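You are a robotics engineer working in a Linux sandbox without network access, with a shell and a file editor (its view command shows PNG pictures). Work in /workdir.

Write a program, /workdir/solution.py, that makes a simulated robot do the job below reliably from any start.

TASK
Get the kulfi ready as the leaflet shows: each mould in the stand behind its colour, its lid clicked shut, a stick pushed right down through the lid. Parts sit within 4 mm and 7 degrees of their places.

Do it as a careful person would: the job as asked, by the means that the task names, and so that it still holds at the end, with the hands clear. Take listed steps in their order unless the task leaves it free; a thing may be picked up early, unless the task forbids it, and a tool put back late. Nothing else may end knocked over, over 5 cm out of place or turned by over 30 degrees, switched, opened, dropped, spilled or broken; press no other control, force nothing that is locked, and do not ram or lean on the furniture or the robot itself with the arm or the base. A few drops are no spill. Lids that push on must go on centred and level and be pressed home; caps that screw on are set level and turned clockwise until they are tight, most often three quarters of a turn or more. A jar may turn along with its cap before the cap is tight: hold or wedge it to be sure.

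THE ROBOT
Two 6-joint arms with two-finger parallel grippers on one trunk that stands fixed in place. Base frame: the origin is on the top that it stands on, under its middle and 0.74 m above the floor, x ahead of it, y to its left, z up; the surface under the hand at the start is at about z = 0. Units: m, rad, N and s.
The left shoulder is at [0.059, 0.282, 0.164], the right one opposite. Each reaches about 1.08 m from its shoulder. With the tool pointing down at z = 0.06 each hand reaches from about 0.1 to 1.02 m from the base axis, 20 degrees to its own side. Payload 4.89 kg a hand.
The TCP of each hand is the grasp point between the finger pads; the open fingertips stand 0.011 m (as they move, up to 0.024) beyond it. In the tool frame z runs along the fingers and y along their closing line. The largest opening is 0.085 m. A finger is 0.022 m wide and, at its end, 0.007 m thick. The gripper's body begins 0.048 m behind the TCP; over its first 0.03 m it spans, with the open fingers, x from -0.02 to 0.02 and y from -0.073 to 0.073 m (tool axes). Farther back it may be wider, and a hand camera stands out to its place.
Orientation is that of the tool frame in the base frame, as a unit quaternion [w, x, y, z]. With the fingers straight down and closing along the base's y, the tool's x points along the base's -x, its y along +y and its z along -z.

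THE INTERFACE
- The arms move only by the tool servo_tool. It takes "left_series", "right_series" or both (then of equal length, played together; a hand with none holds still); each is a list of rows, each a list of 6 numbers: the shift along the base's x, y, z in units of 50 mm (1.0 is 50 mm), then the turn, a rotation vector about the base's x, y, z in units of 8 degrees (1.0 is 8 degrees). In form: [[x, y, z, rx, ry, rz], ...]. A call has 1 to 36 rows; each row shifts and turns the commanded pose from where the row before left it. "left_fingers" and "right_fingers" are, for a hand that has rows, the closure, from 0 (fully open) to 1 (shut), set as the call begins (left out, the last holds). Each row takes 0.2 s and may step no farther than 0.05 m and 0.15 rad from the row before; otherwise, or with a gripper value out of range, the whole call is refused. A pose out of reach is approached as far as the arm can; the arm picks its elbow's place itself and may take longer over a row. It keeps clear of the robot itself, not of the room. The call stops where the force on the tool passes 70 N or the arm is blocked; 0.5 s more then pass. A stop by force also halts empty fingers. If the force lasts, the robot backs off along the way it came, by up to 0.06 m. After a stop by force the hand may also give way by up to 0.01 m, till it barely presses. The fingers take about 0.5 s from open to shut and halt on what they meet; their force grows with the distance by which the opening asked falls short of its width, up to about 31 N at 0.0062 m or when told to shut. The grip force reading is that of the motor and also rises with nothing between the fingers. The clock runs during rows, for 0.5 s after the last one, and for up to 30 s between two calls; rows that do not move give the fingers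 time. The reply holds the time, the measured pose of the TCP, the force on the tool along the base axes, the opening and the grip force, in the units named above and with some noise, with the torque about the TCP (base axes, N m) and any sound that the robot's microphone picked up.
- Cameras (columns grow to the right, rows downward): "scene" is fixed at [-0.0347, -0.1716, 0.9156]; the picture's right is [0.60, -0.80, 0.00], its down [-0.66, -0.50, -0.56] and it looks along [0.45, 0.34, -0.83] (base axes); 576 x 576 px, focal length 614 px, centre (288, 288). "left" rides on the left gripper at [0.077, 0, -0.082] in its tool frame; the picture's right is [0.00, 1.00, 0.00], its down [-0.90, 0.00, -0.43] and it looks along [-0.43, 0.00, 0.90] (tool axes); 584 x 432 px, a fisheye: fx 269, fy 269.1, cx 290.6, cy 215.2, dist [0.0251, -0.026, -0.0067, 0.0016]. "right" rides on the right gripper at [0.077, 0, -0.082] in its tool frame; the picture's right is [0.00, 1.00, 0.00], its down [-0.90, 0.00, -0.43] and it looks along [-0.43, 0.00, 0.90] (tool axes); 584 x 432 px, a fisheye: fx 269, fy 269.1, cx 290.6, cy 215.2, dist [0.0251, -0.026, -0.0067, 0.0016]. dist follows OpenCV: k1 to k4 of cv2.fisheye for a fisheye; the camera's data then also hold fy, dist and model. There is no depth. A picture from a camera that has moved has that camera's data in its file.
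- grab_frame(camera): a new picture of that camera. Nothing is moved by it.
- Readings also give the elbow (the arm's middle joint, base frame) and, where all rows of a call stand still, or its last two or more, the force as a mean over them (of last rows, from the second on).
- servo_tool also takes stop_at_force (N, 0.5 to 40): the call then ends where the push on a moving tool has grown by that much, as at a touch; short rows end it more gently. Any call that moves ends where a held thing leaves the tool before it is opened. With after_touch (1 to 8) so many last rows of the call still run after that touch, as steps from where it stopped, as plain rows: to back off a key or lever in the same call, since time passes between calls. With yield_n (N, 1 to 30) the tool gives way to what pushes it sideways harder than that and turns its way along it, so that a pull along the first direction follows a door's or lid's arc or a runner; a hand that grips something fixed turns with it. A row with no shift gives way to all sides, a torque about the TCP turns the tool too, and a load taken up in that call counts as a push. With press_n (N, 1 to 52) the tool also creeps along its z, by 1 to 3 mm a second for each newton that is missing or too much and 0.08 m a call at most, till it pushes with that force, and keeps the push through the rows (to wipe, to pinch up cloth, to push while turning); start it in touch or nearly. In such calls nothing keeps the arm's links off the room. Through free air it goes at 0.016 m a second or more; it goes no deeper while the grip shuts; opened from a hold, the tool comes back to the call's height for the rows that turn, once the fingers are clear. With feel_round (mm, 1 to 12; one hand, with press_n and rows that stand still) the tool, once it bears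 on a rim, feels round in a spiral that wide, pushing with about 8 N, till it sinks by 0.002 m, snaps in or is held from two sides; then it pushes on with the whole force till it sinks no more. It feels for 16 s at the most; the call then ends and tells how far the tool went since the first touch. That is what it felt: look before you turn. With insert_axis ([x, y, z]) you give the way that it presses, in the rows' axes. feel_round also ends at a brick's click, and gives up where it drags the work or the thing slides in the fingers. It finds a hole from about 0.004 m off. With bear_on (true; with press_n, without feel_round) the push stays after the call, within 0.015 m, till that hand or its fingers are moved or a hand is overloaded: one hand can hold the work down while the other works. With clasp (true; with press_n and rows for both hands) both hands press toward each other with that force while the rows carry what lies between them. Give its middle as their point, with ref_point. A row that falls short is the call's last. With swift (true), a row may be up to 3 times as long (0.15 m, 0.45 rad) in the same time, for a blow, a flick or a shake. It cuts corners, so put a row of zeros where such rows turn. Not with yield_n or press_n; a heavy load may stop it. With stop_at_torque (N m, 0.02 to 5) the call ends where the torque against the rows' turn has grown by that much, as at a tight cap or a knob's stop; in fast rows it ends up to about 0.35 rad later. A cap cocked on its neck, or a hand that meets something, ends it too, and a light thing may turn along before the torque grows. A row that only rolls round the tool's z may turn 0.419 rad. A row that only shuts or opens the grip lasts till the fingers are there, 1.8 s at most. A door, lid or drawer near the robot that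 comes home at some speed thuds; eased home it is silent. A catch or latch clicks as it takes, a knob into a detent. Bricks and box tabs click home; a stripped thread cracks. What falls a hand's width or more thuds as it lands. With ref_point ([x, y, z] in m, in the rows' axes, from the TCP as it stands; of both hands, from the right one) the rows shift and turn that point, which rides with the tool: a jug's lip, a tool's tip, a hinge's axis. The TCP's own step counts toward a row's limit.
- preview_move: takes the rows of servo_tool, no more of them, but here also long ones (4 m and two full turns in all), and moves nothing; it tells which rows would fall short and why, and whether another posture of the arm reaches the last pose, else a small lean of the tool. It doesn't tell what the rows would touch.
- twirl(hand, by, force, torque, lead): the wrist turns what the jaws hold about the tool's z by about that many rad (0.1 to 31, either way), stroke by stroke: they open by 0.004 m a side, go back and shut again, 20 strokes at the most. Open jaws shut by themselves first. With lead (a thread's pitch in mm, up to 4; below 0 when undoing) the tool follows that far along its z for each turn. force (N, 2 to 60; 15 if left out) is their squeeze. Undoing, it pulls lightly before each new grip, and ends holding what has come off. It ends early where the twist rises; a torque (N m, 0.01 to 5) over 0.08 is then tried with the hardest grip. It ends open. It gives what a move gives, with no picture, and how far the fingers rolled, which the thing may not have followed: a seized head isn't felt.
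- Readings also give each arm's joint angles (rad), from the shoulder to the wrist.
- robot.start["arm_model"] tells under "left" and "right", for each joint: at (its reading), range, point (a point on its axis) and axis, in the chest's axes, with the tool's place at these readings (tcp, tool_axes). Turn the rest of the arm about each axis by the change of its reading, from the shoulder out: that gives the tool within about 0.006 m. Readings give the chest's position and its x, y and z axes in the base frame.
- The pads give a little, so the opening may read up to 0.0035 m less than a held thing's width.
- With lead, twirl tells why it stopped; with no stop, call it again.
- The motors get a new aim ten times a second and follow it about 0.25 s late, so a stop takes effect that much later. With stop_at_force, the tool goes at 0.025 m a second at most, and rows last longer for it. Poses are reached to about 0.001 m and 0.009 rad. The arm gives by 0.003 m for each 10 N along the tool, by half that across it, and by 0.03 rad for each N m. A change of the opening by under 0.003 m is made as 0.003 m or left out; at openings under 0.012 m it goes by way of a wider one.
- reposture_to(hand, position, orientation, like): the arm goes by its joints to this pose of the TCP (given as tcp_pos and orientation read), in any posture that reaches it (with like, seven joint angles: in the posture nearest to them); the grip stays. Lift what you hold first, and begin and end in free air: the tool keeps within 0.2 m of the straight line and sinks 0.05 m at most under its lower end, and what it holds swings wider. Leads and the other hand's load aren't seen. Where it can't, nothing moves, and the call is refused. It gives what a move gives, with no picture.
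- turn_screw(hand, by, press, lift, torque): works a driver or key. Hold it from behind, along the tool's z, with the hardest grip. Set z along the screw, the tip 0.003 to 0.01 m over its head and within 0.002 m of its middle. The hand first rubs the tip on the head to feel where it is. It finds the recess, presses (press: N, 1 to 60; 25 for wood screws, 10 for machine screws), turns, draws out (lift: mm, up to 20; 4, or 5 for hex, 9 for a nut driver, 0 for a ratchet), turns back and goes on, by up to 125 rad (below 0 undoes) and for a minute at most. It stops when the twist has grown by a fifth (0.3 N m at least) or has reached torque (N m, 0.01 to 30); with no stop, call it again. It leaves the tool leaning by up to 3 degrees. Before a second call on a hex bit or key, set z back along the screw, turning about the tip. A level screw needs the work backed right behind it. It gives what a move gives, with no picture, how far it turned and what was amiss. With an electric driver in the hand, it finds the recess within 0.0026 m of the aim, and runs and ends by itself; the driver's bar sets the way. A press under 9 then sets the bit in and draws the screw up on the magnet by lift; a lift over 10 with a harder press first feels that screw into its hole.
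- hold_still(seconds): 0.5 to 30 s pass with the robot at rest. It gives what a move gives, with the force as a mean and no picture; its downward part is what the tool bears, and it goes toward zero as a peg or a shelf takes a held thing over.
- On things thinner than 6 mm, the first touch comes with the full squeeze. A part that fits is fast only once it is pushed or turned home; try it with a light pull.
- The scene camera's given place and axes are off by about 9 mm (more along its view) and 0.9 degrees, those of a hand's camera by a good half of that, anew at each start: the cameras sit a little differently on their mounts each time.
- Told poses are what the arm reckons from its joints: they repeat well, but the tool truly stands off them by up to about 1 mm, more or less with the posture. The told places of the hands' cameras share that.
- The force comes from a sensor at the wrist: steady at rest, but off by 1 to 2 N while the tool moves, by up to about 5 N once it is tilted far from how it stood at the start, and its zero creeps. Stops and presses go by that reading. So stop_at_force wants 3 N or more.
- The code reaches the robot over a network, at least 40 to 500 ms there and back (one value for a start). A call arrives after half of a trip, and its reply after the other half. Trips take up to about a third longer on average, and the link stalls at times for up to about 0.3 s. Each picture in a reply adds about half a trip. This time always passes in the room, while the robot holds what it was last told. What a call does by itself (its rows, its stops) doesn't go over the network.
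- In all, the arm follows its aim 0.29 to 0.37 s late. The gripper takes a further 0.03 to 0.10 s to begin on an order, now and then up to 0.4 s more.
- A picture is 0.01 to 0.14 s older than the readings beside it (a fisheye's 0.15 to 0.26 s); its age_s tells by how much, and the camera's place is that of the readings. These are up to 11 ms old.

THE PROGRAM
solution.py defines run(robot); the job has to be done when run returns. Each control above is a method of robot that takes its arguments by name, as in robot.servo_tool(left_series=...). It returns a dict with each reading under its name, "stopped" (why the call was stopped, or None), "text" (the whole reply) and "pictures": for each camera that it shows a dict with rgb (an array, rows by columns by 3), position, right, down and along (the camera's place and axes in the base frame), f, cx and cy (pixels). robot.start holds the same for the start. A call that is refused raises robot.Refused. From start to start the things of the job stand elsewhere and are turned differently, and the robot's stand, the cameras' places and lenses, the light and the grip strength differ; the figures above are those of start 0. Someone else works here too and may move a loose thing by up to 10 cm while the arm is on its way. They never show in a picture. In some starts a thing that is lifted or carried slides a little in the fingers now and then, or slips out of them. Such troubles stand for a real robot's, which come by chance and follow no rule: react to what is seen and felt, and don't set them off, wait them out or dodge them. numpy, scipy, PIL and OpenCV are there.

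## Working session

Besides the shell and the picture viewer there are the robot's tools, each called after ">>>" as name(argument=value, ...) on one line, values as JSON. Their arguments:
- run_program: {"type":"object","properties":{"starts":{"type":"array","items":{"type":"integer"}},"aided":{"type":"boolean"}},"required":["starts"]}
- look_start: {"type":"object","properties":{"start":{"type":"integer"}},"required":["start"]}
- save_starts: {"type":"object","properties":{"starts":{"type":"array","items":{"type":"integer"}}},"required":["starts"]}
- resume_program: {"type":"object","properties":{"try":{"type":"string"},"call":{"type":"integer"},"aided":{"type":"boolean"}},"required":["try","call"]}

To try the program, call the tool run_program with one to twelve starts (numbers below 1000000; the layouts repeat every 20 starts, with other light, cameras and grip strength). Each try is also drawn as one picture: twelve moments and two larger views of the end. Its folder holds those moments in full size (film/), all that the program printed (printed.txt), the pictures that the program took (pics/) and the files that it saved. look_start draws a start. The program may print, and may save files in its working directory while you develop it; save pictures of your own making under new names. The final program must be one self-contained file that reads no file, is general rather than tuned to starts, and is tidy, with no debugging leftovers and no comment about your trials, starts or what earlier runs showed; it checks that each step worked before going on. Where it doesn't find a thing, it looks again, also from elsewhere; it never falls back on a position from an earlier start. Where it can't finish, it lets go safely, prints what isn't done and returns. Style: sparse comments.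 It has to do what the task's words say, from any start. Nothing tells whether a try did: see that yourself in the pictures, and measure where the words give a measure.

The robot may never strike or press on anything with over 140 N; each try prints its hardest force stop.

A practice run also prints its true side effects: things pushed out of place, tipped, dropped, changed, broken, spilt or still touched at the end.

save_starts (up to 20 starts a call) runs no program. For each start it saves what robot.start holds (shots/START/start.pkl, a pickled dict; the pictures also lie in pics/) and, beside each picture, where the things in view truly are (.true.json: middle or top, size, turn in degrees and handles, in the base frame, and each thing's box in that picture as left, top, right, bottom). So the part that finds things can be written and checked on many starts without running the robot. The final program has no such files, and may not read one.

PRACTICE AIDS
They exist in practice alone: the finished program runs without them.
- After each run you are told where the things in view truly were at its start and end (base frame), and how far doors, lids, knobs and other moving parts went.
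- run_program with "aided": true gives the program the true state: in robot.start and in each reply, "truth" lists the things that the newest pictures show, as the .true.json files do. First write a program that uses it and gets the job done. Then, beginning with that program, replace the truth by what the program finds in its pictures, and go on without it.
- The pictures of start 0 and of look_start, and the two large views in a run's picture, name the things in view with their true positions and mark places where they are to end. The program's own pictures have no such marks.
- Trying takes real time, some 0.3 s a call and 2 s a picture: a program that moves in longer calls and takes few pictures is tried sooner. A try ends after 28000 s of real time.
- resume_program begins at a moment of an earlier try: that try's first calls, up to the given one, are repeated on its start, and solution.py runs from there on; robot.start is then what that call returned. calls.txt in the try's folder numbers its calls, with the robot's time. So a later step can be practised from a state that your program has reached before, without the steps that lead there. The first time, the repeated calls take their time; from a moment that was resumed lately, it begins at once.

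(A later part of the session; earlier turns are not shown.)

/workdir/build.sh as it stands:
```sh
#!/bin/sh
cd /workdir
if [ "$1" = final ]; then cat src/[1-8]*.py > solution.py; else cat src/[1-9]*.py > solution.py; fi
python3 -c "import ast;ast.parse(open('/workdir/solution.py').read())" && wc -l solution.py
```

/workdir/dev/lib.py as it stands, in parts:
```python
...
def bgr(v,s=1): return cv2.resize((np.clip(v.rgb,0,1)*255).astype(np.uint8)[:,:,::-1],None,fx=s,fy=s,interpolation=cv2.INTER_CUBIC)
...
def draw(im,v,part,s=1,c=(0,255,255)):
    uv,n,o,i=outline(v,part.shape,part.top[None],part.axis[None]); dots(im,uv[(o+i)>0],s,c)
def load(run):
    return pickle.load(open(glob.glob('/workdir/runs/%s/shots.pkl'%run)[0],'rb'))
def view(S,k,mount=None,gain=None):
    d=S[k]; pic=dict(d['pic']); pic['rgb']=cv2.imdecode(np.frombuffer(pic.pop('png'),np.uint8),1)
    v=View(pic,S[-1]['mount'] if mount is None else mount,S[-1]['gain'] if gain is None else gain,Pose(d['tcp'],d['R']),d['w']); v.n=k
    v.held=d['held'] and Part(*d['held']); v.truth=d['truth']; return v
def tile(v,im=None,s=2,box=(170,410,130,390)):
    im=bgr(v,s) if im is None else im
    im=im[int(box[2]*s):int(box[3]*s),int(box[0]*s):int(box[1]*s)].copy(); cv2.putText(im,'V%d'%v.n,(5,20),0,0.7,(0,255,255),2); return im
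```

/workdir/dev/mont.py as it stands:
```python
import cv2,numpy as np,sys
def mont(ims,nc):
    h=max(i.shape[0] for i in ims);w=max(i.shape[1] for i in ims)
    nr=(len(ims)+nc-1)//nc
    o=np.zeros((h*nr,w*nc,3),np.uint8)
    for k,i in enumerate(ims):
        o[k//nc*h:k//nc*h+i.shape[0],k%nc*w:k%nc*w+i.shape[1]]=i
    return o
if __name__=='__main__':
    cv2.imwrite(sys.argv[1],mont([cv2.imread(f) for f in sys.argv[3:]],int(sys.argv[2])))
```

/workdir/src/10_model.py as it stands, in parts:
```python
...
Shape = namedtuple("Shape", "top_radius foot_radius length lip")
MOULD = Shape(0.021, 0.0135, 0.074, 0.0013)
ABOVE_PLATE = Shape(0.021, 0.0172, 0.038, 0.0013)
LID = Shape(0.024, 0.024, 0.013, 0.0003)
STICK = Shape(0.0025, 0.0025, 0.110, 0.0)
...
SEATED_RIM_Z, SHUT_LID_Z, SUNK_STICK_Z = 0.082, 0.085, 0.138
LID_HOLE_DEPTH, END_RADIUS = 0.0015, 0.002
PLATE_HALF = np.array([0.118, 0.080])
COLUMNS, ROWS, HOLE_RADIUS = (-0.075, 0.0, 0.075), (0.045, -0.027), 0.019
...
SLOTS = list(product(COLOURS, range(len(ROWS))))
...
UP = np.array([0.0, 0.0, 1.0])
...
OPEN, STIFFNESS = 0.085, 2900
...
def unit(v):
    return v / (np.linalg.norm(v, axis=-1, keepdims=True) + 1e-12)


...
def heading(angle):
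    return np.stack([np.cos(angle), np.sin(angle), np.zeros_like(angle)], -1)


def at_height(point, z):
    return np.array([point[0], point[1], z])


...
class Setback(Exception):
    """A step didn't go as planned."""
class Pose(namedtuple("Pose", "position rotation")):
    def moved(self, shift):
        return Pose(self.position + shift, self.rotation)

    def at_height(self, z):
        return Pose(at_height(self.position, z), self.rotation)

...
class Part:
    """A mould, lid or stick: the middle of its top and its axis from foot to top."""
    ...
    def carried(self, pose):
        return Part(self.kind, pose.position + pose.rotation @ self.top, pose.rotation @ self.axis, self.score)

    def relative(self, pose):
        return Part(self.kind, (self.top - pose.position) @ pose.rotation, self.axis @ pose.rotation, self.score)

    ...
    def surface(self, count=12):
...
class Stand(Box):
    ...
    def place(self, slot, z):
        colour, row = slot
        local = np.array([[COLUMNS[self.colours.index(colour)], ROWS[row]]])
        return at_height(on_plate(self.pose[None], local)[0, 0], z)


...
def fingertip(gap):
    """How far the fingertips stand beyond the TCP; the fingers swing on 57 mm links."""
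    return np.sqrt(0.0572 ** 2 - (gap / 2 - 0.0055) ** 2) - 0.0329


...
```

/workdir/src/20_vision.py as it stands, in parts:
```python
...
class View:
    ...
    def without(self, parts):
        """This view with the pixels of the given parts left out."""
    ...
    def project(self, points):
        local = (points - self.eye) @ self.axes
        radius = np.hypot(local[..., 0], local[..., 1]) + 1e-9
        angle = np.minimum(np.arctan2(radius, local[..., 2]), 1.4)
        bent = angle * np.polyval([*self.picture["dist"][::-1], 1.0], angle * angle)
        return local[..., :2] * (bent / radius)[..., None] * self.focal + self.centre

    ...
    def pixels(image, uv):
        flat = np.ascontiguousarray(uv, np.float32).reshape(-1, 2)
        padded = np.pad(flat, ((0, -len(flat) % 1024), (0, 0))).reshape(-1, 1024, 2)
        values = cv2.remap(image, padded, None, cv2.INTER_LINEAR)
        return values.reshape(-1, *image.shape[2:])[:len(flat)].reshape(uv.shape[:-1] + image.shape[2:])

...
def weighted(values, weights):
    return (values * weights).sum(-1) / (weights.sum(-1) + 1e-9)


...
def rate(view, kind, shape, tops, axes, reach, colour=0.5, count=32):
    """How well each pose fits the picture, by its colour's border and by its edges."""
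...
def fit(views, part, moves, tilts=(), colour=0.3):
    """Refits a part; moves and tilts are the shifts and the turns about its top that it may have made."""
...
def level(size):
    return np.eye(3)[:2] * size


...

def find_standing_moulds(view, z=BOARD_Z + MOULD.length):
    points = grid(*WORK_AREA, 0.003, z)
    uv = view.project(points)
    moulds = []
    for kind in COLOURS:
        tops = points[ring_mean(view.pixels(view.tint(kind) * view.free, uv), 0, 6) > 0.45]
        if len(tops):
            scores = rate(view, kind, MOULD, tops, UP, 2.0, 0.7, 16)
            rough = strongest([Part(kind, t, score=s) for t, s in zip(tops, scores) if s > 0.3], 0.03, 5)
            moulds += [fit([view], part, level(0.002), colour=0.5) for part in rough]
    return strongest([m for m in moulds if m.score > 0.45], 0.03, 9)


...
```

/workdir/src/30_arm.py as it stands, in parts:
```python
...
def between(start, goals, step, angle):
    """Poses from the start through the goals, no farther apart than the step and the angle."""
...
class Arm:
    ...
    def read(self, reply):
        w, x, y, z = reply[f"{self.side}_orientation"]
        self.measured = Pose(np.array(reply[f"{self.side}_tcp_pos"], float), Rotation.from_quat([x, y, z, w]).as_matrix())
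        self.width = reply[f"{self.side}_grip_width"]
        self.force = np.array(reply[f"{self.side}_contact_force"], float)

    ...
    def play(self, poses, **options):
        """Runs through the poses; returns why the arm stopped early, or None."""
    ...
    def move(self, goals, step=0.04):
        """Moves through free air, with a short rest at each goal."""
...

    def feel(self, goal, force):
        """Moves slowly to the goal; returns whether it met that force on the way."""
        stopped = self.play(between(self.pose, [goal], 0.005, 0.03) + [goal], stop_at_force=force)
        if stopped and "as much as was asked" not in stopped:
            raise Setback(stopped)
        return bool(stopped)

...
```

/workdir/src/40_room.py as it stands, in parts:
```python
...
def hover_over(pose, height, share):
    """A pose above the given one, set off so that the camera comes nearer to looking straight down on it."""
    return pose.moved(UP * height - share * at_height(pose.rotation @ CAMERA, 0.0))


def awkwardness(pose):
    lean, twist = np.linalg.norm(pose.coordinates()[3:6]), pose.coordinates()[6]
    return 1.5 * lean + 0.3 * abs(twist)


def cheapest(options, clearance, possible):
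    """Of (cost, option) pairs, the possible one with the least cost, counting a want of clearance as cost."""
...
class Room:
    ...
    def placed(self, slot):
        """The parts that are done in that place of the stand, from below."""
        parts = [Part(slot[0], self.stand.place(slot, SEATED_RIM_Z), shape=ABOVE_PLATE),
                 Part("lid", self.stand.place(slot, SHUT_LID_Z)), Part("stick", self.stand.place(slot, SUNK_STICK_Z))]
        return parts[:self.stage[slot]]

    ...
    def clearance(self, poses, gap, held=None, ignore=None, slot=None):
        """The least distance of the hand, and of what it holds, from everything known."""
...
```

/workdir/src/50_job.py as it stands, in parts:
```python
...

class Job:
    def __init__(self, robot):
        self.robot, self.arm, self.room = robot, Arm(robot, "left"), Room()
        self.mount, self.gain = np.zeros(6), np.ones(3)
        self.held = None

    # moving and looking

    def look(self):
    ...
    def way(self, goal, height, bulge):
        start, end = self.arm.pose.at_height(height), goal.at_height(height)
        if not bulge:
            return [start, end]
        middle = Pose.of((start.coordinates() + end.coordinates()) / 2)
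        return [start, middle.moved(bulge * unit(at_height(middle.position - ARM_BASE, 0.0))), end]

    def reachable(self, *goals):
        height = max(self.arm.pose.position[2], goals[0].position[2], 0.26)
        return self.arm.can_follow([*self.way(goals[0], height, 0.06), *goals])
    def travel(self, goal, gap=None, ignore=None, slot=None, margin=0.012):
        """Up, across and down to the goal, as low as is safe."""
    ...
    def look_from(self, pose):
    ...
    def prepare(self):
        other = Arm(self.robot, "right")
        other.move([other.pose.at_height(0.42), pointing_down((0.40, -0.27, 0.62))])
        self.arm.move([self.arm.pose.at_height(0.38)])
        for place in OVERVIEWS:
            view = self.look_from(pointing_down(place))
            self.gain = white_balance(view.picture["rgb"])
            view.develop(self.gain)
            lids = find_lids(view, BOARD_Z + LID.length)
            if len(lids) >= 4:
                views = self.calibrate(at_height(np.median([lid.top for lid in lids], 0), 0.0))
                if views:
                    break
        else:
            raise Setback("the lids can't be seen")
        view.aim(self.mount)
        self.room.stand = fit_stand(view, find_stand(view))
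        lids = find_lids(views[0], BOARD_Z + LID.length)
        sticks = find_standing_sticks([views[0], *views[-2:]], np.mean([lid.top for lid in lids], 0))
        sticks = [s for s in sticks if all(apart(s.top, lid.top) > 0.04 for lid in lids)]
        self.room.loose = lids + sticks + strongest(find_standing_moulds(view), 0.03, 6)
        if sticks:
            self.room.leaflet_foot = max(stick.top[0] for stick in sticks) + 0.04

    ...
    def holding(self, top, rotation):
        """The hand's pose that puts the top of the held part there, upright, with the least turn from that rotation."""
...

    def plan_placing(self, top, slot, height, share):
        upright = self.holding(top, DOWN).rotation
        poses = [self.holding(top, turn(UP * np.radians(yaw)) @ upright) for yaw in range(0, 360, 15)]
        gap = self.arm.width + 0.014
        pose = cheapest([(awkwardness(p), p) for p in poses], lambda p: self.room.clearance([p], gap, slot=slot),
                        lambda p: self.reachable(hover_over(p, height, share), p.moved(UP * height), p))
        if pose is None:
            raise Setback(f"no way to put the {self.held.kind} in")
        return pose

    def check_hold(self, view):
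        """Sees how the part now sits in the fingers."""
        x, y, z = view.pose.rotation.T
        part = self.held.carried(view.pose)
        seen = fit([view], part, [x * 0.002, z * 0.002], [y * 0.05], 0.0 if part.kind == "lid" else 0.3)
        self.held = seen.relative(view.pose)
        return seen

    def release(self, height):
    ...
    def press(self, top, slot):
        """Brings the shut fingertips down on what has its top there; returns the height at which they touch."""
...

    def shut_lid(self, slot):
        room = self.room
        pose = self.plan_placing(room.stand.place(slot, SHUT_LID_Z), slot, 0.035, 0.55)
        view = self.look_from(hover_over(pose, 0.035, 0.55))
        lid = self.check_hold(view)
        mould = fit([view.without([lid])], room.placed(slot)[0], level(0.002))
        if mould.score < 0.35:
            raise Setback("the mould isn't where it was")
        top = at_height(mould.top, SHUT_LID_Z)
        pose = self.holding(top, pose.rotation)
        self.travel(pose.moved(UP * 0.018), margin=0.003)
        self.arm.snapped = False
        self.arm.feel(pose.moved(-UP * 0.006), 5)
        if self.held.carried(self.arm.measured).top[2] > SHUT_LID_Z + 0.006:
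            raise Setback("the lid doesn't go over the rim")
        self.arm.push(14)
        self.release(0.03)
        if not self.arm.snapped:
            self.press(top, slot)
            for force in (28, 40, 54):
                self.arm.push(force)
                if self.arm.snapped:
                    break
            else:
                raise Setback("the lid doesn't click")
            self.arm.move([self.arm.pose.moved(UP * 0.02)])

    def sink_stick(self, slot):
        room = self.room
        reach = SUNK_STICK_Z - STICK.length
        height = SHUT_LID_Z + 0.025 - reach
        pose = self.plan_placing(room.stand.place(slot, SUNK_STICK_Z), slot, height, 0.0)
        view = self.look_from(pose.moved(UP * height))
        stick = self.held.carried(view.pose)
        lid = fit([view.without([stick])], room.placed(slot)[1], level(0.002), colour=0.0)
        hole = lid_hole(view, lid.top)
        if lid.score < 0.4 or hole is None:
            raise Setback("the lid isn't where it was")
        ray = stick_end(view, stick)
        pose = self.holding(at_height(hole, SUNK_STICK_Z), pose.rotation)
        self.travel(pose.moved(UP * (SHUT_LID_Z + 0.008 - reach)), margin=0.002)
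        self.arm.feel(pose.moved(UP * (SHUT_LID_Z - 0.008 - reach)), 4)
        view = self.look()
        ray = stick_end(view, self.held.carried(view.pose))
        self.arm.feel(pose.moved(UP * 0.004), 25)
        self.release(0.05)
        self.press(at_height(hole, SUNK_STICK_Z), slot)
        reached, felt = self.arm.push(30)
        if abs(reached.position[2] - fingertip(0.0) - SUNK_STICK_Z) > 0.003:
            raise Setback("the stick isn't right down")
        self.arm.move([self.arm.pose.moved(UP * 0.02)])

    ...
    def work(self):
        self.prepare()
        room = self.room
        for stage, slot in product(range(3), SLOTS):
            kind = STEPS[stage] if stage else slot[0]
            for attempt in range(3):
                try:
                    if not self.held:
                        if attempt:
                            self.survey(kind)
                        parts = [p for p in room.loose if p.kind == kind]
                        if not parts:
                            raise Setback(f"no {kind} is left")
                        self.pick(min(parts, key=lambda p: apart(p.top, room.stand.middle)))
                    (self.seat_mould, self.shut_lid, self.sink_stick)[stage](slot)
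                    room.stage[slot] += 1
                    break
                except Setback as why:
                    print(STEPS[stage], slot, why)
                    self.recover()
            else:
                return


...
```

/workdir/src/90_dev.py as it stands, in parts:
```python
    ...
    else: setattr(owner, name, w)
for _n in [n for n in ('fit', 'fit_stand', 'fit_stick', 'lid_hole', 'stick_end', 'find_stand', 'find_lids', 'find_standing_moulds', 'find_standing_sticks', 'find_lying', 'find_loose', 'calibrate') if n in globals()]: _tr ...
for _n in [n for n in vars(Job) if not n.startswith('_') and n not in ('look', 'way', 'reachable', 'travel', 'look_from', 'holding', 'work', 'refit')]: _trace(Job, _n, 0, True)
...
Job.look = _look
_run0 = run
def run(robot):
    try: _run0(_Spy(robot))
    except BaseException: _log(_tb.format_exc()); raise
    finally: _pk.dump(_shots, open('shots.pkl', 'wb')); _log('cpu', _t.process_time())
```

View /workdir/dev/m1.png

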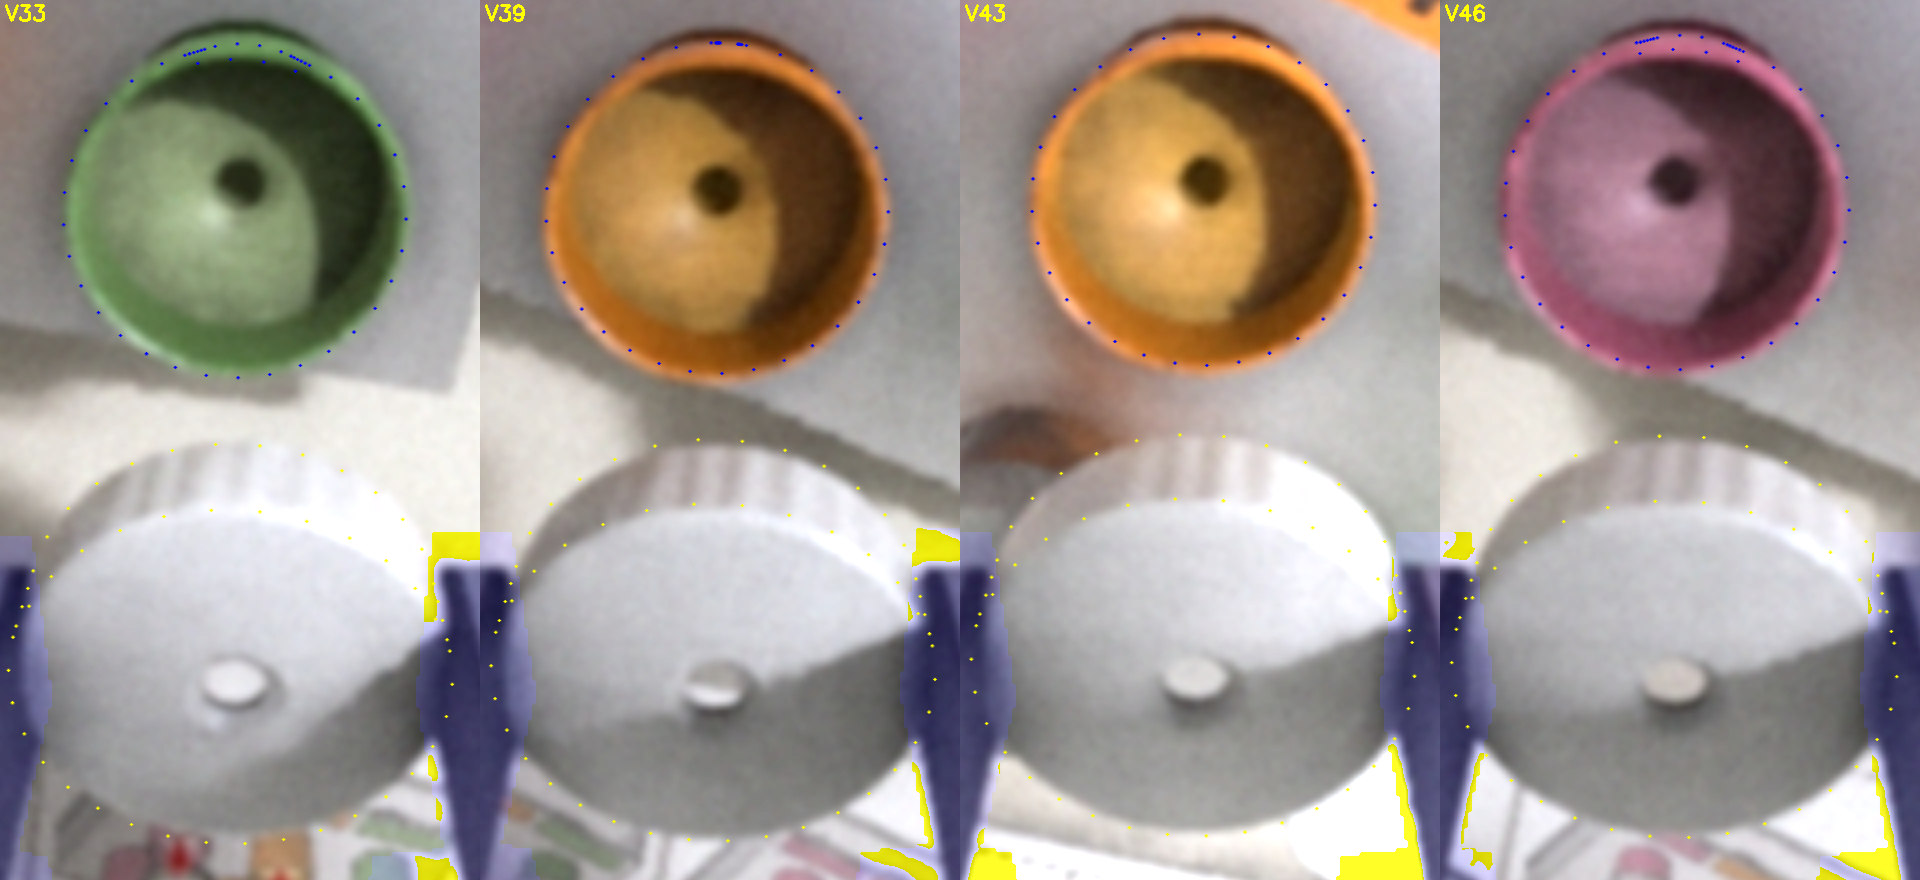

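```bash
cd /workdir && cat > dev/t10.py <<'EOF'
from lib import *
S=load('006_start0')
def best(views,part,names,vals,colour):
    res=[]
    for val in vals:
        sh=part.shape._replace(**dict(zip(names,val)))
        p=fit(views,Part(part.kind,part.top,shape=sh),level(0.001),colour=colour)
        s=np.mean([rate(v,p.kind,sh,p.top[None],UP,0.8,0.0,64)[0] for v in views])
        res.append((s,val,p.top[:2]*1e3))
    res.sort(key=lambda r:-r[0]); return [(round(r[0],3),np.array(r[1])*1e3,r[2]) for r in res[:2]]
for ks,top in (((31,32),(0.3399,0.0194)),((34,35),(0.2595,0.0197)),((37,38),(0.3395,-0.0605))):
  for k in ks:
    print('lid',k,best([view(S,k)],Part('lid',[*top,0.022]),('top_radius','foot_radius','length'),[(r,r+d,L) for r in (0.023,0.02325,0.0235,0.02375,0.024) for d in (0,0.0003) for L in (0.012,0.0125,0.013)],0.0))
for k,kind,top in ((7,'green',(0.398,0.468)),(8,'green',(0.398,0.468)),(15,'orange',(0.2891,0.3906)),(16,'orange',(0.2891,0.3906))):
    print(kind,k,best([view(S,k)],Part(kind,[*top,0.083]),('top_radius','foot_radius','lip'),[(r,f,l) for r in (0.0207,0.021,0.0213) for f in (0.012,0.013,0.014,0.015) for l in (0.001,0.0013,0.0016)],0.3))
for k,kind,top in ((33,'green',(0.3755,0.273)),(36,'green',(0.305,0.286)),(39,'orange',(0.361,0.199)),(46,'pink',(0.348,0.1257))):
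    print(kind,k,best([view(S,k)],Part(kind,[*top,0.082],shape=ABOVE_PLATE),('top_radius','foot_radius','lip'),[(r,f,l) for r in (0.0207,0.021,0.0213) for f in (0.0165,0.0172,0.018,0.0187) for l in (0.001,0.0013,0.0016)],0.3))
EOF
python3 dev/t10.py
```

```text
lid 31 [(np.float64(0.746), array([24., 24., 12.]), array([339.83,  19.31])), (np.float64(0.746), array([24. , 24. , 12.5]), array([339.85,  19.35]))]
lid 32 [(np.float64(0.632), array([24., 24., 12.]), array([339.79,  19.41])), (np.float64(0.629), array([24. , 24.3, 12. ]), array([339.93,  19.55]))]
lid 34 [(np.float64(0.726), array([24., 24., 12.]), array([259.4 ,  19.63])), (np.float64(0.725), array([24. , 24. , 12.5]), array([259.42,  19.6 ]))]
lid 35 [(np.float64(0.667), array([24. , 24.3, 12. ]), array([259.58,  19.7 ])), (np.float64(0.666), array([24., 24., 12.]), array([259.43,  19.69]))]
lid 37 [(np.float64(0.749), array([24., 24., 12.]), array([339.51, -60.3 ])), (np.float64(0.748), array([24. , 24. , 12.5]), array([339.53, -60.29]))]
lid 38 [(np.float64(0.692), array([24. , 24.3, 12. ]), array([339.58, -60.66])), (np.float64(0.692), array([24., 24., 12.]), array([339.43, -60.6 ]))]
green 7 [(np.float64(0.648), array([21.3, 15. ,  1.6]), array([398.3 , 468.09])), (np.float64(0.642), array([21.3, 15. ,  1.3]), array([398.42, 468.11]))]
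green 8 [(np.float64(0.564), array([21. , 15. ,  1.6]), array([397.9 , 467.93])), (np.float64(0.562), array([21.3, 15. ,  1.6]), array([398.04, 467.93]))]
orange 15 [(np.float64(0.673), array([21.3, 15. ,  1.6]), array([289.54, 390.52])), (np.float64(0.663), array([21.3, 15. ,  1.3]), array([289.59, 390.54]))]
orange 16 [(np.float64(0.529), array([20.7, 15. ,  1.6]), array([288.55, 390.54])), (np.float64(0.528), array([21. , 15. ,  1.6]), array([288.6 , 390.51]))]
green 33 [(np.float64(0.615), array([20.7, 18.7,  1. ]), array([375.7 , 272.85])), (np.float64(0.614), array([20.7, 18.7,  1.3]), array([375.59, 272.85]))]
green 36 [(np.float64(0.621), array([20.7, 18.7,  1.6]), array([305.06, 286.27])), (np.float64(0.621), array([20.7, 18.7,  1. ]), array([305.3 , 286.25]))]
orange 39 [(np.float64(0.662), array([20.7, 18.7,  1.3]), array([362.29, 198.86])), (np.float64(0.661), array([20.7, 18.7,  1.6]), array([362.21, 198.85]))]
pink 46 [(np.float64(0.607), array([20.7, 18.7,  1. ]), array([349.09, 124.48])), (np.float64(0.606), array([20.7, 18.7,  1.3]), array([348.84, 124.42]))]
```

```bash
cd /workdir && cat > dev/t11.py <<'EOF'
from lib import *
S=load('006_start0')
for k,kind,top in ((7,'green',(0.398,0.468,0.083)),(8,'green',(0.398,0.468,0.083)),(9,'green',(0.374,0.273,0.142)),(13,'green',(0.304,0.286,0.1423)),(16,'orange',(0.2891,0.3906,0.083)),(17,'orange',(0.3606,0.1995,0.141))):
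    v=view(S,k); res=[]
    for f in np.arange(0.013,0.0181,0.0005):
        sh=MOULD._replace(foot_radius=f); p=fit([v],Part(kind,top,shape=sh),level(0.001)); res.append(rate(v,kind,sh,p.top[None],UP,0.8,0.0,64)[0])
    print(k,np.array(res)*100)
v=view(S,9); im=bgr(v,4); p=v.held.carried(v.pose); p.shape=MOULD._replace(foot_radius=0.015); draw(im,v,p,4)
v2=view(S,16); im2=bgr(v2,4); p=Part('orange',(0.2891,0.3906,0.083),shape=p.shape); draw(im2,v2,p,4)
cv2.imwrite('dev/m1.png',mont([tile(v,im,4,(225,345,170,350)),tile(v2,im2,4,(225,345,170,350))],2))
EOF
python3 dev/t11.py
```

```text
7 [59.49 60.31 61.35 62.3  62.93 62.93 62.29 59.98 59.83 59.25 58.38]
8 [48.71 50.04 52.16 54.26 55.93 56.22 56.16 55.48 54.58 53.69 53.23]
9 [51.11 53.54 55.69 57.32 57.49 55.97 53.08 50.61 48.38 47.02 46.87]
13 [55.78 58.2  60.79 62.74 63.62 63.24 61.01 57.84 55.48 53.04 51.93]
16 [44.57 46.36 48.45 50.3  52.21 52.92 53.03 53.12 52.29 51.56 50.21]
17 [53.29 55.84 58.06 60.03 60.77 59.87 57.22 53.84 49.48 48.24 47.37]
```

View /workdir/dev/m1.png

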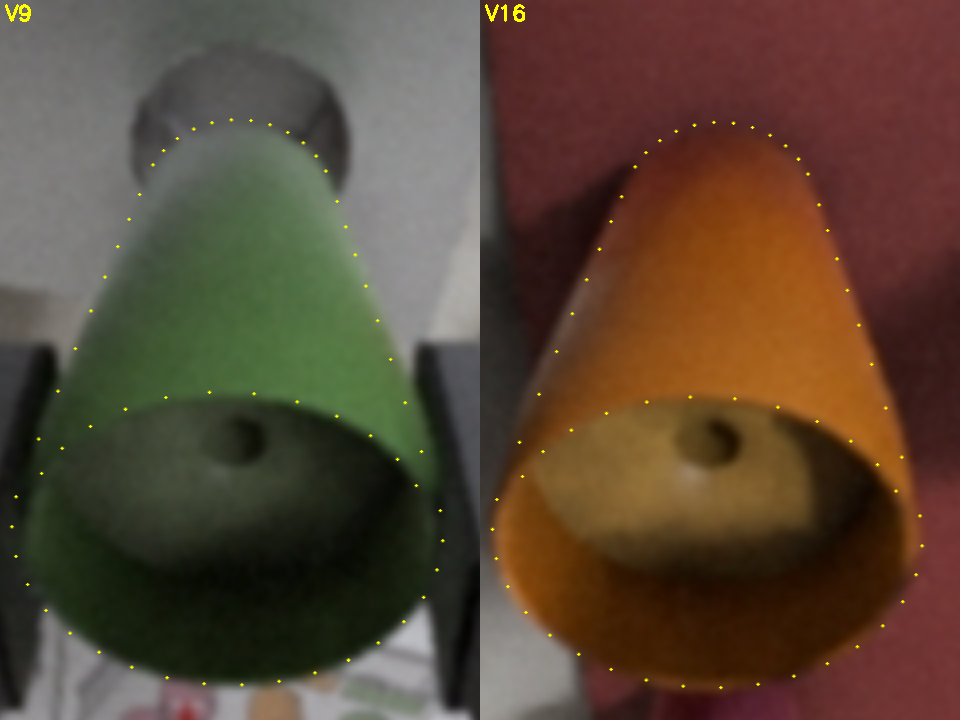

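```bash
cd /workdir && python3 - <<'EOF'
p='src/10_model.py'; s=open(p).read()
s=s.replace("MOULD = Shape(0.021, 0.0135, 0.074, 0.0013)","MOULD = Shape(0.021, 0.015, 0.074, 0.0015)").replace("ABOVE_PLATE = Shape(0.021, 0.0172, 0.038, 0.0013)","ABOVE_PLATE = Shape(0.021, 0.018, 0.038, 0.0015)")
s=s.replace("LID = Shape(0.024, 0.024, 0.013, 0.0003)","LID = Shape(0.0238, 0.0238, 0.0126, 0.0003)")
s=s.replace("LID_HOLE_DEPTH, END_RADIUS","LID_Z, LID_HOLE_DEPTH, END_RADIUS").replace("= 0.0015, 0.002\n","= 0.022, 0.0015, 0.002\n")
open(p,'w').write(s)

p='src/20_vision.py'; s=open(p).read()
s=s.replace('''def find_standing_moulds(''','''def rim_middle(view, top):
    """The exact middle of a mould's rim, seen from straight above, by where its colour ends."""
    outward = heading(np.linspace(0, 2 * np.pi, 72, endpoint=False))
    steps = np.linspace(-0.002, 0.002, 41)
    for _ in range(2):
        uv = view.project(top + outward[:, None] * (MOULD.top_radius + steps[:, None]))
        falls = -np.gradient(np.ptp(view.pixels(view.rgb, uv), axis=-1), axis=1)
        edges = weighted(steps, np.maximum(falls - 0.5 * falls.max(1, keepdims=True), 0))
        shown = view.pixels(view.free, uv).min(1)
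        shift = least_squares(lambda x: shown * (outward[:, :2] @ x[:2] + x[2] - 1000 * edges), np.zeros(3),
                              loss="cauchy", f_scale=0.25).x
        top = top + at_height(shift, 0.0) / 1000
    return top


def find_standing_moulds(''')
open(p,'w').write(s)

p='src/30_arm.py'; s=open(p).read()
a=s.index('    def feel(self'); 
s=s[:a]+'''    def feel(self, goal, force, step=0.005):
        """Moves slowly to the goal; returns whether it met that force on the way."""
        start = self.pose
        stopped = self.play(between(start, [goal], step, 0.03) + [goal], stop_at_force=force)
        if stopped and "as much as was asked" not in stopped:
            raise Setback(stopped)
        if stopped:
            line = unit(goal.position - start.position)
            self.pose = goal.moved(line * (line @ (self.measured.position - goal.position)))
        return bool(stopped)

    def push(self, force):
        """Leans on what the tool touches with about that force, by the arm's own give; returns how low it got."""
        goal = self.pose.at_height(self.measured.position[2] - force / STIFFNESS)
        self.play(between(self.pose, [goal], 0.003, 0.1) + [goal])
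        lowest = self.measured.position[2]
        self.play([goal.at_height(lowest)])
        return lowest

    def feel_round(self, radius, force):
        """Presses down and searches sideways until the held thing sinks in."""
        self.play([self.pose] * 3, press_n=force, feel_round=radius * 1000, insert_axis=[0, 0, -1])
        self.pose = self.measured

    def fingers(self, gap):
        self.gap = gap
        self.play([self.pose] * 2)
'''
open(p,'w').write(s)

p='src/50_job.py'; s=open(p).read()
s=s.replace("BOARD_Z + LID.length","LID_Z")
s=s.replace('''        seen = fit([view], part, [x * 0.002, z * 0.002], [y * 0.05], 0.0 if part.kind == "lid" else 0.3)
        self.held = seen.relative(view.pose)
        return seen
''','''        seen = fit([view], part, [x * 0.002, z * 0.003], [y * 0.08], 0.0 if part.kind == "lid" else 0.3)
        if np.abs(view.project(seen.surface()) - view.project(part.surface())).mean() < 1.5:
            return part
        self.held = seen.relative(view.pose)
        return seen
''')
s=s.replace('''    def plan_placing(self, top, slot, height, share):''','''    def plan_placing(self, top, slot, height, share=0.0):''')
s=s.replace('''        pose = cheapest([(awkwardness(p), p) for p in poses], lambda p: self.room.clearance([p], gap, slot=slot),
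                        lambda p: self.reachable(hover_over(p, height, share), p.moved(UP * height), p))
''','''        pose = cheapest([(awkwardness(p), p) for p in poses],
                        lambda p: min(self.room.clearance([p], gap, slot=slot),
                                      self.room.clearance([hover_over(p, height, share)], gap, self.held) - 0.008),
                        lambda p: self.reachable(hover_over(p, height, share), p.moved(UP * height), p))
''')
a=s.index('    def shut_lid'); b=s.index('    def sink_stick')
s=s[:a]+'''    def shut_lid(self, slot):
        room = self.room
        pose = self.plan_placing(room.stand.place(slot, SHUT_LID_Z), slot, 0.035, 0.7)
        view = self.look_from(hover_over(pose, 0.035, 0.7))
        lid = self.check_hold(view)
        view = view.without([lid])
        mould = fit([view], room.placed(slot)[0], level(0.002))
        if mould.score < 0.35:
            raise Setback("the mould isn't where it was")
        top = at_height(rim_middle(view, mould.top), SHUT_LID_Z)
        pose = self.holding(top + OFFSET(), pose.rotation)
        self.travel(pose.moved(UP * 0.015), margin=0.001)
        self.arm.snapped = False
        if self.arm.feel(pose.moved(UP * 0.005), 3, 0.0012):
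            self.arm.feel_round(0.004, 12)
        else:
            self.arm.feel(pose.moved(-UP * 0.006), 6)
        if self.held.carried(self.arm.measured).top[2] > SHUT_LID_Z + 0.006:
            raise Setback("the lid doesn't go over the rim")
        if not self.arm.snapped:
            self.arm.push(26)
        self.release(0.03)
        if not self.arm.snapped:
            self.press(top, slot)
            for force in (32, 44, 56):
                self.arm.push(force)
                if self.arm.snapped:
                    break
            else:
                raise Setback("the lid doesn't click")
            self.arm.move([self.arm.pose.moved(UP * 0.02)])

'''+s[b:]
s=s.replace('''        reached, felt = self.arm.push(30)
        if abs(reached.position[2] - fingertip(0.0) - SUNK_STICK_Z) > 0.003:''','''        if abs(self.arm.push(25) - fingertip(0.0) - SUNK_STICK_Z) > 0.003:''')
s=s.replace('''        for stage, slot in product(range(3), SLOTS):
''','''        for stage, slot in product(range(3), SLOTS):
            if room.stage[slot] > stage:
                continue
''')
s=s.replace("class Job:","def OFFSET():\n    return 0.0\n\n\nclass Job:")
open(p,'w').write(s)

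p='src/90_dev.py'; s=open(p).read()
s=s.replace("'calibrate') if n","'calibrate', 'rim_middle') if n")
s=s.replace("_run0 = run\n",'''import os as _os
_states = {}
def _plain(o):
    if isinstance(o, Part): return ('Part', o.kind, o.top, o.axis, o.score)
    if isinstance(o, Stand): return ('Stand', o.pose, o.colours, o.score)
    if isinstance(o, Box): return ('Box', *o.pose, o.half, o.height)
    if isinstance(o, list): return [_plain(x) for x in o]
    if isinstance(o, dict): return {k: _plain(x) for k, x in o.items()}
    return o
def _rich(o):
    if isinstance(o, tuple) and o and isinstance(o[0], str) and o[0] in ('Part', 'Stand', 'Box'): return globals()[o[0]](*o[1:])
    if isinstance(o, list): return [_rich(x) for x in o]
    if isinstance(o, dict): return {k: _rich(x) for k, x in o.items()}
    return o
def _keep(name):
    fn = getattr(Job, name)
    def w(self, *a, **k):
        _states[_state['n']] = dict(mount=self.mount, gain=self.gain, held=_plain(self.held), gap=self.arm.gap, room=_plain(vars(self.room)))
        return fn(self, *a, **k)
    setattr(Job, name, w)
for _n in ('pick', 'recover', 'seat_mould', 'shut_lid', 'sink_stick', 'survey'): _keep(_n)
_prepare0 = Job.prepare
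def _prepare(self):
    if self.robot.start['clock'] < 1: return _prepare0(self)
    run, call = open('/workdir/dev/resume.txt').read().split()
    st = _pk.load(open('/workdir/runs/%s/states.pkl' % run, 'rb'))[int(call)]
    self.mount, self.gain, self.held, self.arm.gap = st['mount'], st['gain'], _rich(st['held']), st['gap']
    vars(self.room).update(_rich(st['room']))
Job.prepare = _prepare
if _os.path.exists('/workdir/dev/extra.py'): exec(open('/workdir/dev/extra.py').read())
_run0 = run
''')
s=s.replace("finally: _pk.dump(_shots","finally: _pk.dump(_states, open('states.pkl', 'wb')); _pk.dump(_shots")
open(p,'w').write(s)
EOF
./build.sh; cat > dev/t12.py <<'EOF'
from lib import *
S=load('006_start0')
for k,kind,top in ((33,'green',(0.3755,0.273)),(36,'green',(0.305,0.286)),(39,'orange',(0.361,0.199)),(40,'orange',(0.361,0.199)),(43,'orange',(0.2905,0.2128)),(46,'pink',(0.348,0.1257)),(47,'pink',(0.348,0.1257)),(48,'pink',(0.348,0.1257))):
    v=view(S,k); p=fit([v],Part(kind,[*top,0.082],shape=ABOVE_PLATE),level(0.002)); print(k,p.top*1e3,p.score,rim_middle(v,p.top)*1e3)
    q=v.held.carried(v.pose); x,y,z=v.pose.rotation.T; s=fit([v],q,[x*0.002,z*0.003],[y*0.08],0.0); print('     lid',(s.top-q.top)*1e3,s.tilt,q.tilt,s.score,np.abs(v.project(s.surface())-v.project(q.surface())).mean())
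EOF
python3 dev/t12.py
```

```text
1207 solution.py
33 [375.45 272.97  82.  ] 0.6710046968308427 [375.23 273.5   82.  ]
     lid [ 0.19  0.   -1.52] 1.6277908007583735 0.12749657245466578 0.3942157981372806 0.9522844494931574
36 [304.96 286.42  82.  ] 0.6655870190618035 [304.75 286.89  82.  ]
     lid [-0.45  0.    1.21] 3.6369681196511183 0.1145909192277602 0.5086658231932839 1.1059508195822378
39 [361.79 198.98  82.  ] 0.7444914086230467 [361.96 199.43  82.  ]
     lid [ 0.84  0.23 -1.21] 0.0942747266664095 0.23639825363809489 0.5815232617791372 0.3311387615896641
40 [361.6  199.53  82.  ] 0.7551937785298407 [361.81 199.93  82.  ]
     lid [-1.98  0.01  1.35] 8.078560830727053 0.3464255864073141 0.4736817752481485 2.3635744543613306
43 [291.17 212.62  82.  ] 0.7418043301517376 [291.35 212.99  82.  ]
     lid [-0.17 -0.05 -0.35] 0.5897611878949862 0.10627288944363736 0.5375493172892246 0.4872878104229918
46 [348.93 124.37  82.  ] 0.6191021625484985 [348.5  125.33  82.  ]
     lid [ 0.34  0.09 -0.72] 0.2618672353327773 0.2304919753054809 0.5634527514013749 0.28672350058340373
47 [348.78 124.82  82.  ] 0.6233845322138194 [348.4  125.62  82.  ]
     lid [-1.23 -0.33  1.08] 8.030047162962328 0.3437255932075527 0.5369338889125894 2.0027334940803176
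48 [347.18 126.46  82.  ] 0.6464665982692256 [348.03 126.24  82.  ]
     lid [-3.61  0.97 -0.66] 22.2455824369364 0.245613625193865 0.6347568794792164 5.165411012288221
```

>>> run_program(starts=[0,2,3,5], aided=true)

```text
start 0: the program ran to its end; ended at 442 s after 383 calls; force stops 0; side effects: none; picture: runs/007_start0/film.png
truly, at the start (base frame, m): kulfi stand middle [0.317, 0.206, 0.022], turned -100.0 degrees; green mould middle [0.398, 0.467, 0.046], turned -89.0 degrees; bamboo stick middle [0.427, 0.029, 0.064], turned -90.0 degrees; green mould middle [0.287, 0.541, 0.046], turned -89.0 degrees; bamboo stick middle [0.427, -0.007, 0.064], turned -90.0 degrees; orange mould middle [0.289, 0.389, 0.046], turned -89.0 degrees; bamboo stick middle [0.427, -0.043, 0.064], turned -90.0 degrees; orange mould middle [0.397, 0.543, 0.046], turned -89.0 degrees; bamboo stick middle [0.427, -0.079, 0.064], turned -90.0 degrees; pink mould middle [0.288, 0.465, 0.046], turned -89.0 degrees; bamboo stick middle [0.427, -0.115, 0.064], turned -90.0 degrees; pink mould middle [0.41, 0.388, 0.046], turned 38.0 degrees; bamboo stick middle [0.427, -0.151, 0.064], turned -90.0 degrees; mould lid middle [0.259, 0.019, 0.016], turned 90.0 degrees; mould lid middle [0.259, -0.061, 0.016], turned 90.0 degrees; mould lid middle [0.259, -0.141, 0.016], turned 90.0 degrees
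truly, at the end (base frame, m): kulfi stand middle [0.317, 0.206, 0.022], turned -100.0 degrees; green mould middle [0.374, 0.272, 0.045], turned -89.0 degrees; bamboo stick middle [0.455, 0.23, 0.003], turned 132.0 degrees; green mould middle [0.305, 0.286, 0.045], turned -84.0 degrees; bamboo stick middle [0.427, -0.007, 0.064], turned -90.0 degrees; orange mould middle [0.361, 0.199, 0.045], turned -88.0 degrees; bamboo stick middle [0.448, 0.247, 0.026], turned -163.0 degrees; orange mould middle [0.289, 0.212, 0.045], turned -89.0 degrees; bamboo stick middle [0.427, -0.079, 0.064], turned -90.0 degrees; pink mould middle [0.277, 0.137, 0.045], turned -88.0 degrees; bamboo stick middle [0.427, -0.115, 0.064], turned -90.0 degrees; pink mould middle [0.348, 0.125, 0.045], turned 38.0 degrees; bamboo stick middle [0.427, -0.151, 0.064], turned -90.0 degrees; mould lid middle [0.305, 0.286, 0.079], turned 88.0 degrees; mould lid middle [0.289, 0.212, 0.079], turned 105.0 degrees; mould lid middle [0.277, 0.137, 0.079], turned 119.0 degrees
lid ('pink', 1) the lid isn't where it was
stick ('green', 0) there is nothing to press
stick ('green', 0) the stick isn't where it was
stick ('green', 0) there is nothing to press

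start 2: the program ran to its end; ended at 579 s after 518 calls; force stops 0; side effects: none; picture: runs/007_start2/film.png
truly, at the start (base frame, m): kulfi stand middle [0.347, 0.198, 0.022], turned -91.0 degrees; green mould middle [0.403, 0.467, 0.046], turned -88.0 degrees; bamboo stick middle [0.427, 0.029, 0.064], turned -90.0 degrees; green mould middle [0.291, 0.54, 0.046], turned -88.0 degrees; bamboo stick middle [0.427, -0.007, 0.064], turned -90.0 degrees; orange mould middle [0.296, 0.388, 0.046], turned -88.0 degrees; bamboo stick middle [0.427, -0.043, 0.064], turned -90.0 degrees; orange mould middle [0.401, 0.543, 0.046], turned -88.0 degrees; bamboo stick middle [0.427, -0.079, 0.064], turned -90.0 degrees; pink mould middle [0.293, 0.464, 0.046], turned -88.0 degrees; bamboo stick middle [0.427, -0.115, 0.064], turned -90.0 degrees; pink mould middle [0.406, 0.391, 0.046], turned -88.0 degrees; bamboo stick middle [0.427, -0.151, 0.064], turned -90.0 degrees; mould lid middle [0.259, 0.019, 0.016], turned 90.0 degrees; mould lid middle [0.259, -0.061, 0.016], turned 90.0 degrees; mould lid middle [0.259, -0.141, 0.016], turned 90.0 degrees
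truly, at the end (base frame, m): kulfi stand middle [0.347, 0.198, 0.022], turned -91.0 degrees; green mould middle [0.393, 0.272, 0.045], turned -88.0 degrees; bamboo stick middle [0.459, 0.313, 0.003], turned 65.0 degrees; green mould middle [0.321, 0.274, 0.045], turned -88.0 degrees; bamboo stick middle [0.429, -0.004, 0.064], turned -86.0 degrees; orange mould middle [0.391, 0.197, 0.045], turned -88.0 degrees; bamboo stick middle [0.394, 0.273, 0.086], turned -45.0 degrees; orange mould middle [0.319, 0.198, 0.045], turned -88.0 degrees; bamboo stick middle [0.373, 0.266, 0.088], turned 75.0 degrees; pink mould middle [0.318, 0.124, 0.045], turned -88.0 degrees; bamboo stick middle [0.379, 0.297, 0.069], turned 132.0 degrees; pink mould middle [0.39, 0.121, 0.045], turned -84.0 degrees; bamboo stick middle [0.321, 0.274, 0.083], turned -91.0 degrees; mould lid middle [0.321, 0.274, 0.079], turned 75.0 degrees; mould lid middle [0.319, 0.198, 0.079], turned 120.0 degrees; mould lid middle [0.318, 0.124, 0.079], turned 91.0 degrees
lid ('pink', 1) the lid isn't where it was
stick ('green', 0) there is nothing to press
stick ('green', 0) the stick isn't where it was
stick ('green', 1) there is nothing to press
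stick ('green', 1) there is nothing to press
stick ('orange', 0) no stick is left
stick ('orange', 0) no stick is left
stick ('orange', 0) no stick is left

start 3: the program ran to its end; ended at 87 s after 96 calls; force stops 0; side effects: none; picture: runs/007_start3/film.png
truly, at the start (base frame, m): kulfi stand middle [0.223, 0.162, 0.022], turned -93.0 degrees; green mould middle [0.312, 0.435, 0.046], turned -89.0 degrees; bamboo stick middle [0.327, -0.021, 0.064], turned -90.0 degrees; green mould middle [0.201, 0.51, 0.046], turned -89.0 degrees; bamboo stick middle [0.327, -0.057, 0.064], turned -90.0 degrees; orange mould middle [0.203, 0.358, 0.046], turned -89.0 degrees; bamboo stick middle [0.327, -0.093, 0.064], turned -90.0 degrees; orange mould middle [0.311, 0.511, 0.046], turned -89.0 degrees; bamboo stick middle [0.327, -0.129, 0.064], turned -90.0 degrees; pink mould middle [0.202, 0.434, 0.046], turned -89.0 degrees; bamboo stick middle [0.327, -0.165, 0.064], turned -90.0 degrees; pink mould middle [0.313, 0.359, 0.046], turned -89.0 degrees; bamboo stick middle [0.327, -0.201, 0.064], turned -90.0 degrees; mould lid middle [0.159, -0.031, 0.016], turned 90.0 degrees; mould lid middle [0.159, -0.111, 0.016], turned 90.0 degrees; mould lid middle [0.159, -0.191, 0.016], turned 90.0 degrees
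truly, at the end (base frame, m): kulfi stand middle [0.223, 0.162, 0.022], turned -93.0 degrees; green mould middle [0.272, 0.234, 0.045], turned -90.0 degrees; bamboo stick middle [0.327, -0.021, 0.064], turned -90.0 degrees; green mould middle [0.201, 0.51, 0.046], turned -89.0 degrees; bamboo stick middle [0.327, -0.057, 0.064], turned -90.0 degrees; orange mould middle [0.209, 0.361, 0.046], turned -91.0 degrees; bamboo stick middle [0.327, -0.093, 0.064], turned -90.0 degrees; orange mould middle [0.311, 0.511, 0.046], turned -89.0 degrees; bamboo stick middle [0.327, -0.129, 0.064], turned -90.0 degrees; pink mould middle [0.202, 0.434, 0.046], turned -89.0 degrees; bamboo stick middle [0.327, -0.165, 0.064], turned -90.0 degrees; pink mould middle [0.32, 0.419, 0.046], turned -89.0 degrees; bamboo stick middle [0.327, -0.201, 0.064], turned -90.0 degrees; mould lid middle [0.159, -0.031, 0.016], turned 90.0 degrees; mould lid middle [0.159, -0.111, 0.016], turned 90.0 degrees; mould lid middle [0.159, -0.191, 0.016], turned 90.0 degrees
mould ('green', 1) stopped in row 9 (left hand): the arm was blocked (upper arm on something outside); the commanded pose is now the measured one
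mould ('green', 1) no clear way
mould ('green', 1) the arm fell short

start 5: the program ran to its end; ended at 559 s after 485 calls; force stops 0; side effects: none; picture: runs/007_start5/film.png
truly, at the start (base frame, m): kulfi stand middle [0.269, 0.163, 0.022], turned -89.0 degrees; green mould middle [0.343, 0.422, 0.046], turned -90.0 degrees; bamboo stick middle [0.377, -0.021, 0.064], turned -90.0 degrees; green mould middle [0.233, 0.498, 0.046], turned -90.0 degrees; bamboo stick middle [0.377, -0.057, 0.064], turned -90.0 degrees; orange mould middle [0.233, 0.346, 0.046], turned -90.0 degrees; bamboo stick middle [0.377, -0.093, 0.064], turned -90.0 degrees; orange mould middle [0.343, 0.498, 0.046], turned -90.0 degrees; bamboo stick middle [0.377, -0.129, 0.064], turned -90.0 degrees; pink mould middle [0.233, 0.422, 0.046], turned -90.0 degrees; bamboo stick middle [0.377, -0.165, 0.064], turned -90.0 degrees; pink mould middle [0.338, 0.333, 0.046], turned -160.0 degrees; bamboo stick middle [0.377, -0.201, 0.064], turned -90.0 degrees; mould lid middle [0.209, -0.031, 0.016], turned 90.0 degrees; mould lid middle [0.209, -0.111, 0.016], turned 90.0 degrees; mould lid middle [0.209, -0.191, 0.016], turned 90.0 degrees
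truly, at the end (base frame, m): kulfi stand middle [0.269, 0.163, 0.022], turned -89.0 degrees; green mould middle [0.313, 0.238, 0.045], turned -91.0 degrees; bamboo stick middle [0.371, 0.27, 0.008], turned -161.0 degrees; green mould middle [0.24, 0.239, 0.048], turned -93.0 degrees; bamboo stick middle [0.312, 0.238, 0.084], turned -135.0 degrees; orange mould middle [0.314, 0.163, 0.045], turned -90.0 degrees; bamboo stick middle [0.31, 0.215, 0.047], turned 67.0 degrees; orange mould middle [0.24, 0.164, 0.046], turned -72.0 degrees; bamboo stick middle [0.333, 0.188, 0.047], turned -103.0 degrees; pink mould middle [0.243, 0.088, 0.045], turned -90.0 degrees; bamboo stick middle [0.218, 0.328, 0.012], turned 32.0 degrees; pink mould middle [0.314, 0.088, 0.045], turned -165.0 degrees; bamboo stick middle [0.377, -0.201, 0.064], turned -90.0 degrees; mould lid middle [0.235, 0.248, 0.079], turned 86.0 degrees; mould lid middle [0.236, 0.164, 0.08], turned 109.0 degrees; mould lid middle [0.243, 0.088, 0.079], turned 100.0 degrees
stick ('green', 0) there is nothing to press
stick ('green', 1) there is nothing to press
stick ('green', 1) stopped in row 11 (left hand): the held thing left the tool; the commanded pose is now the measured one
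stick ('green', 1) there is nothing to press
```

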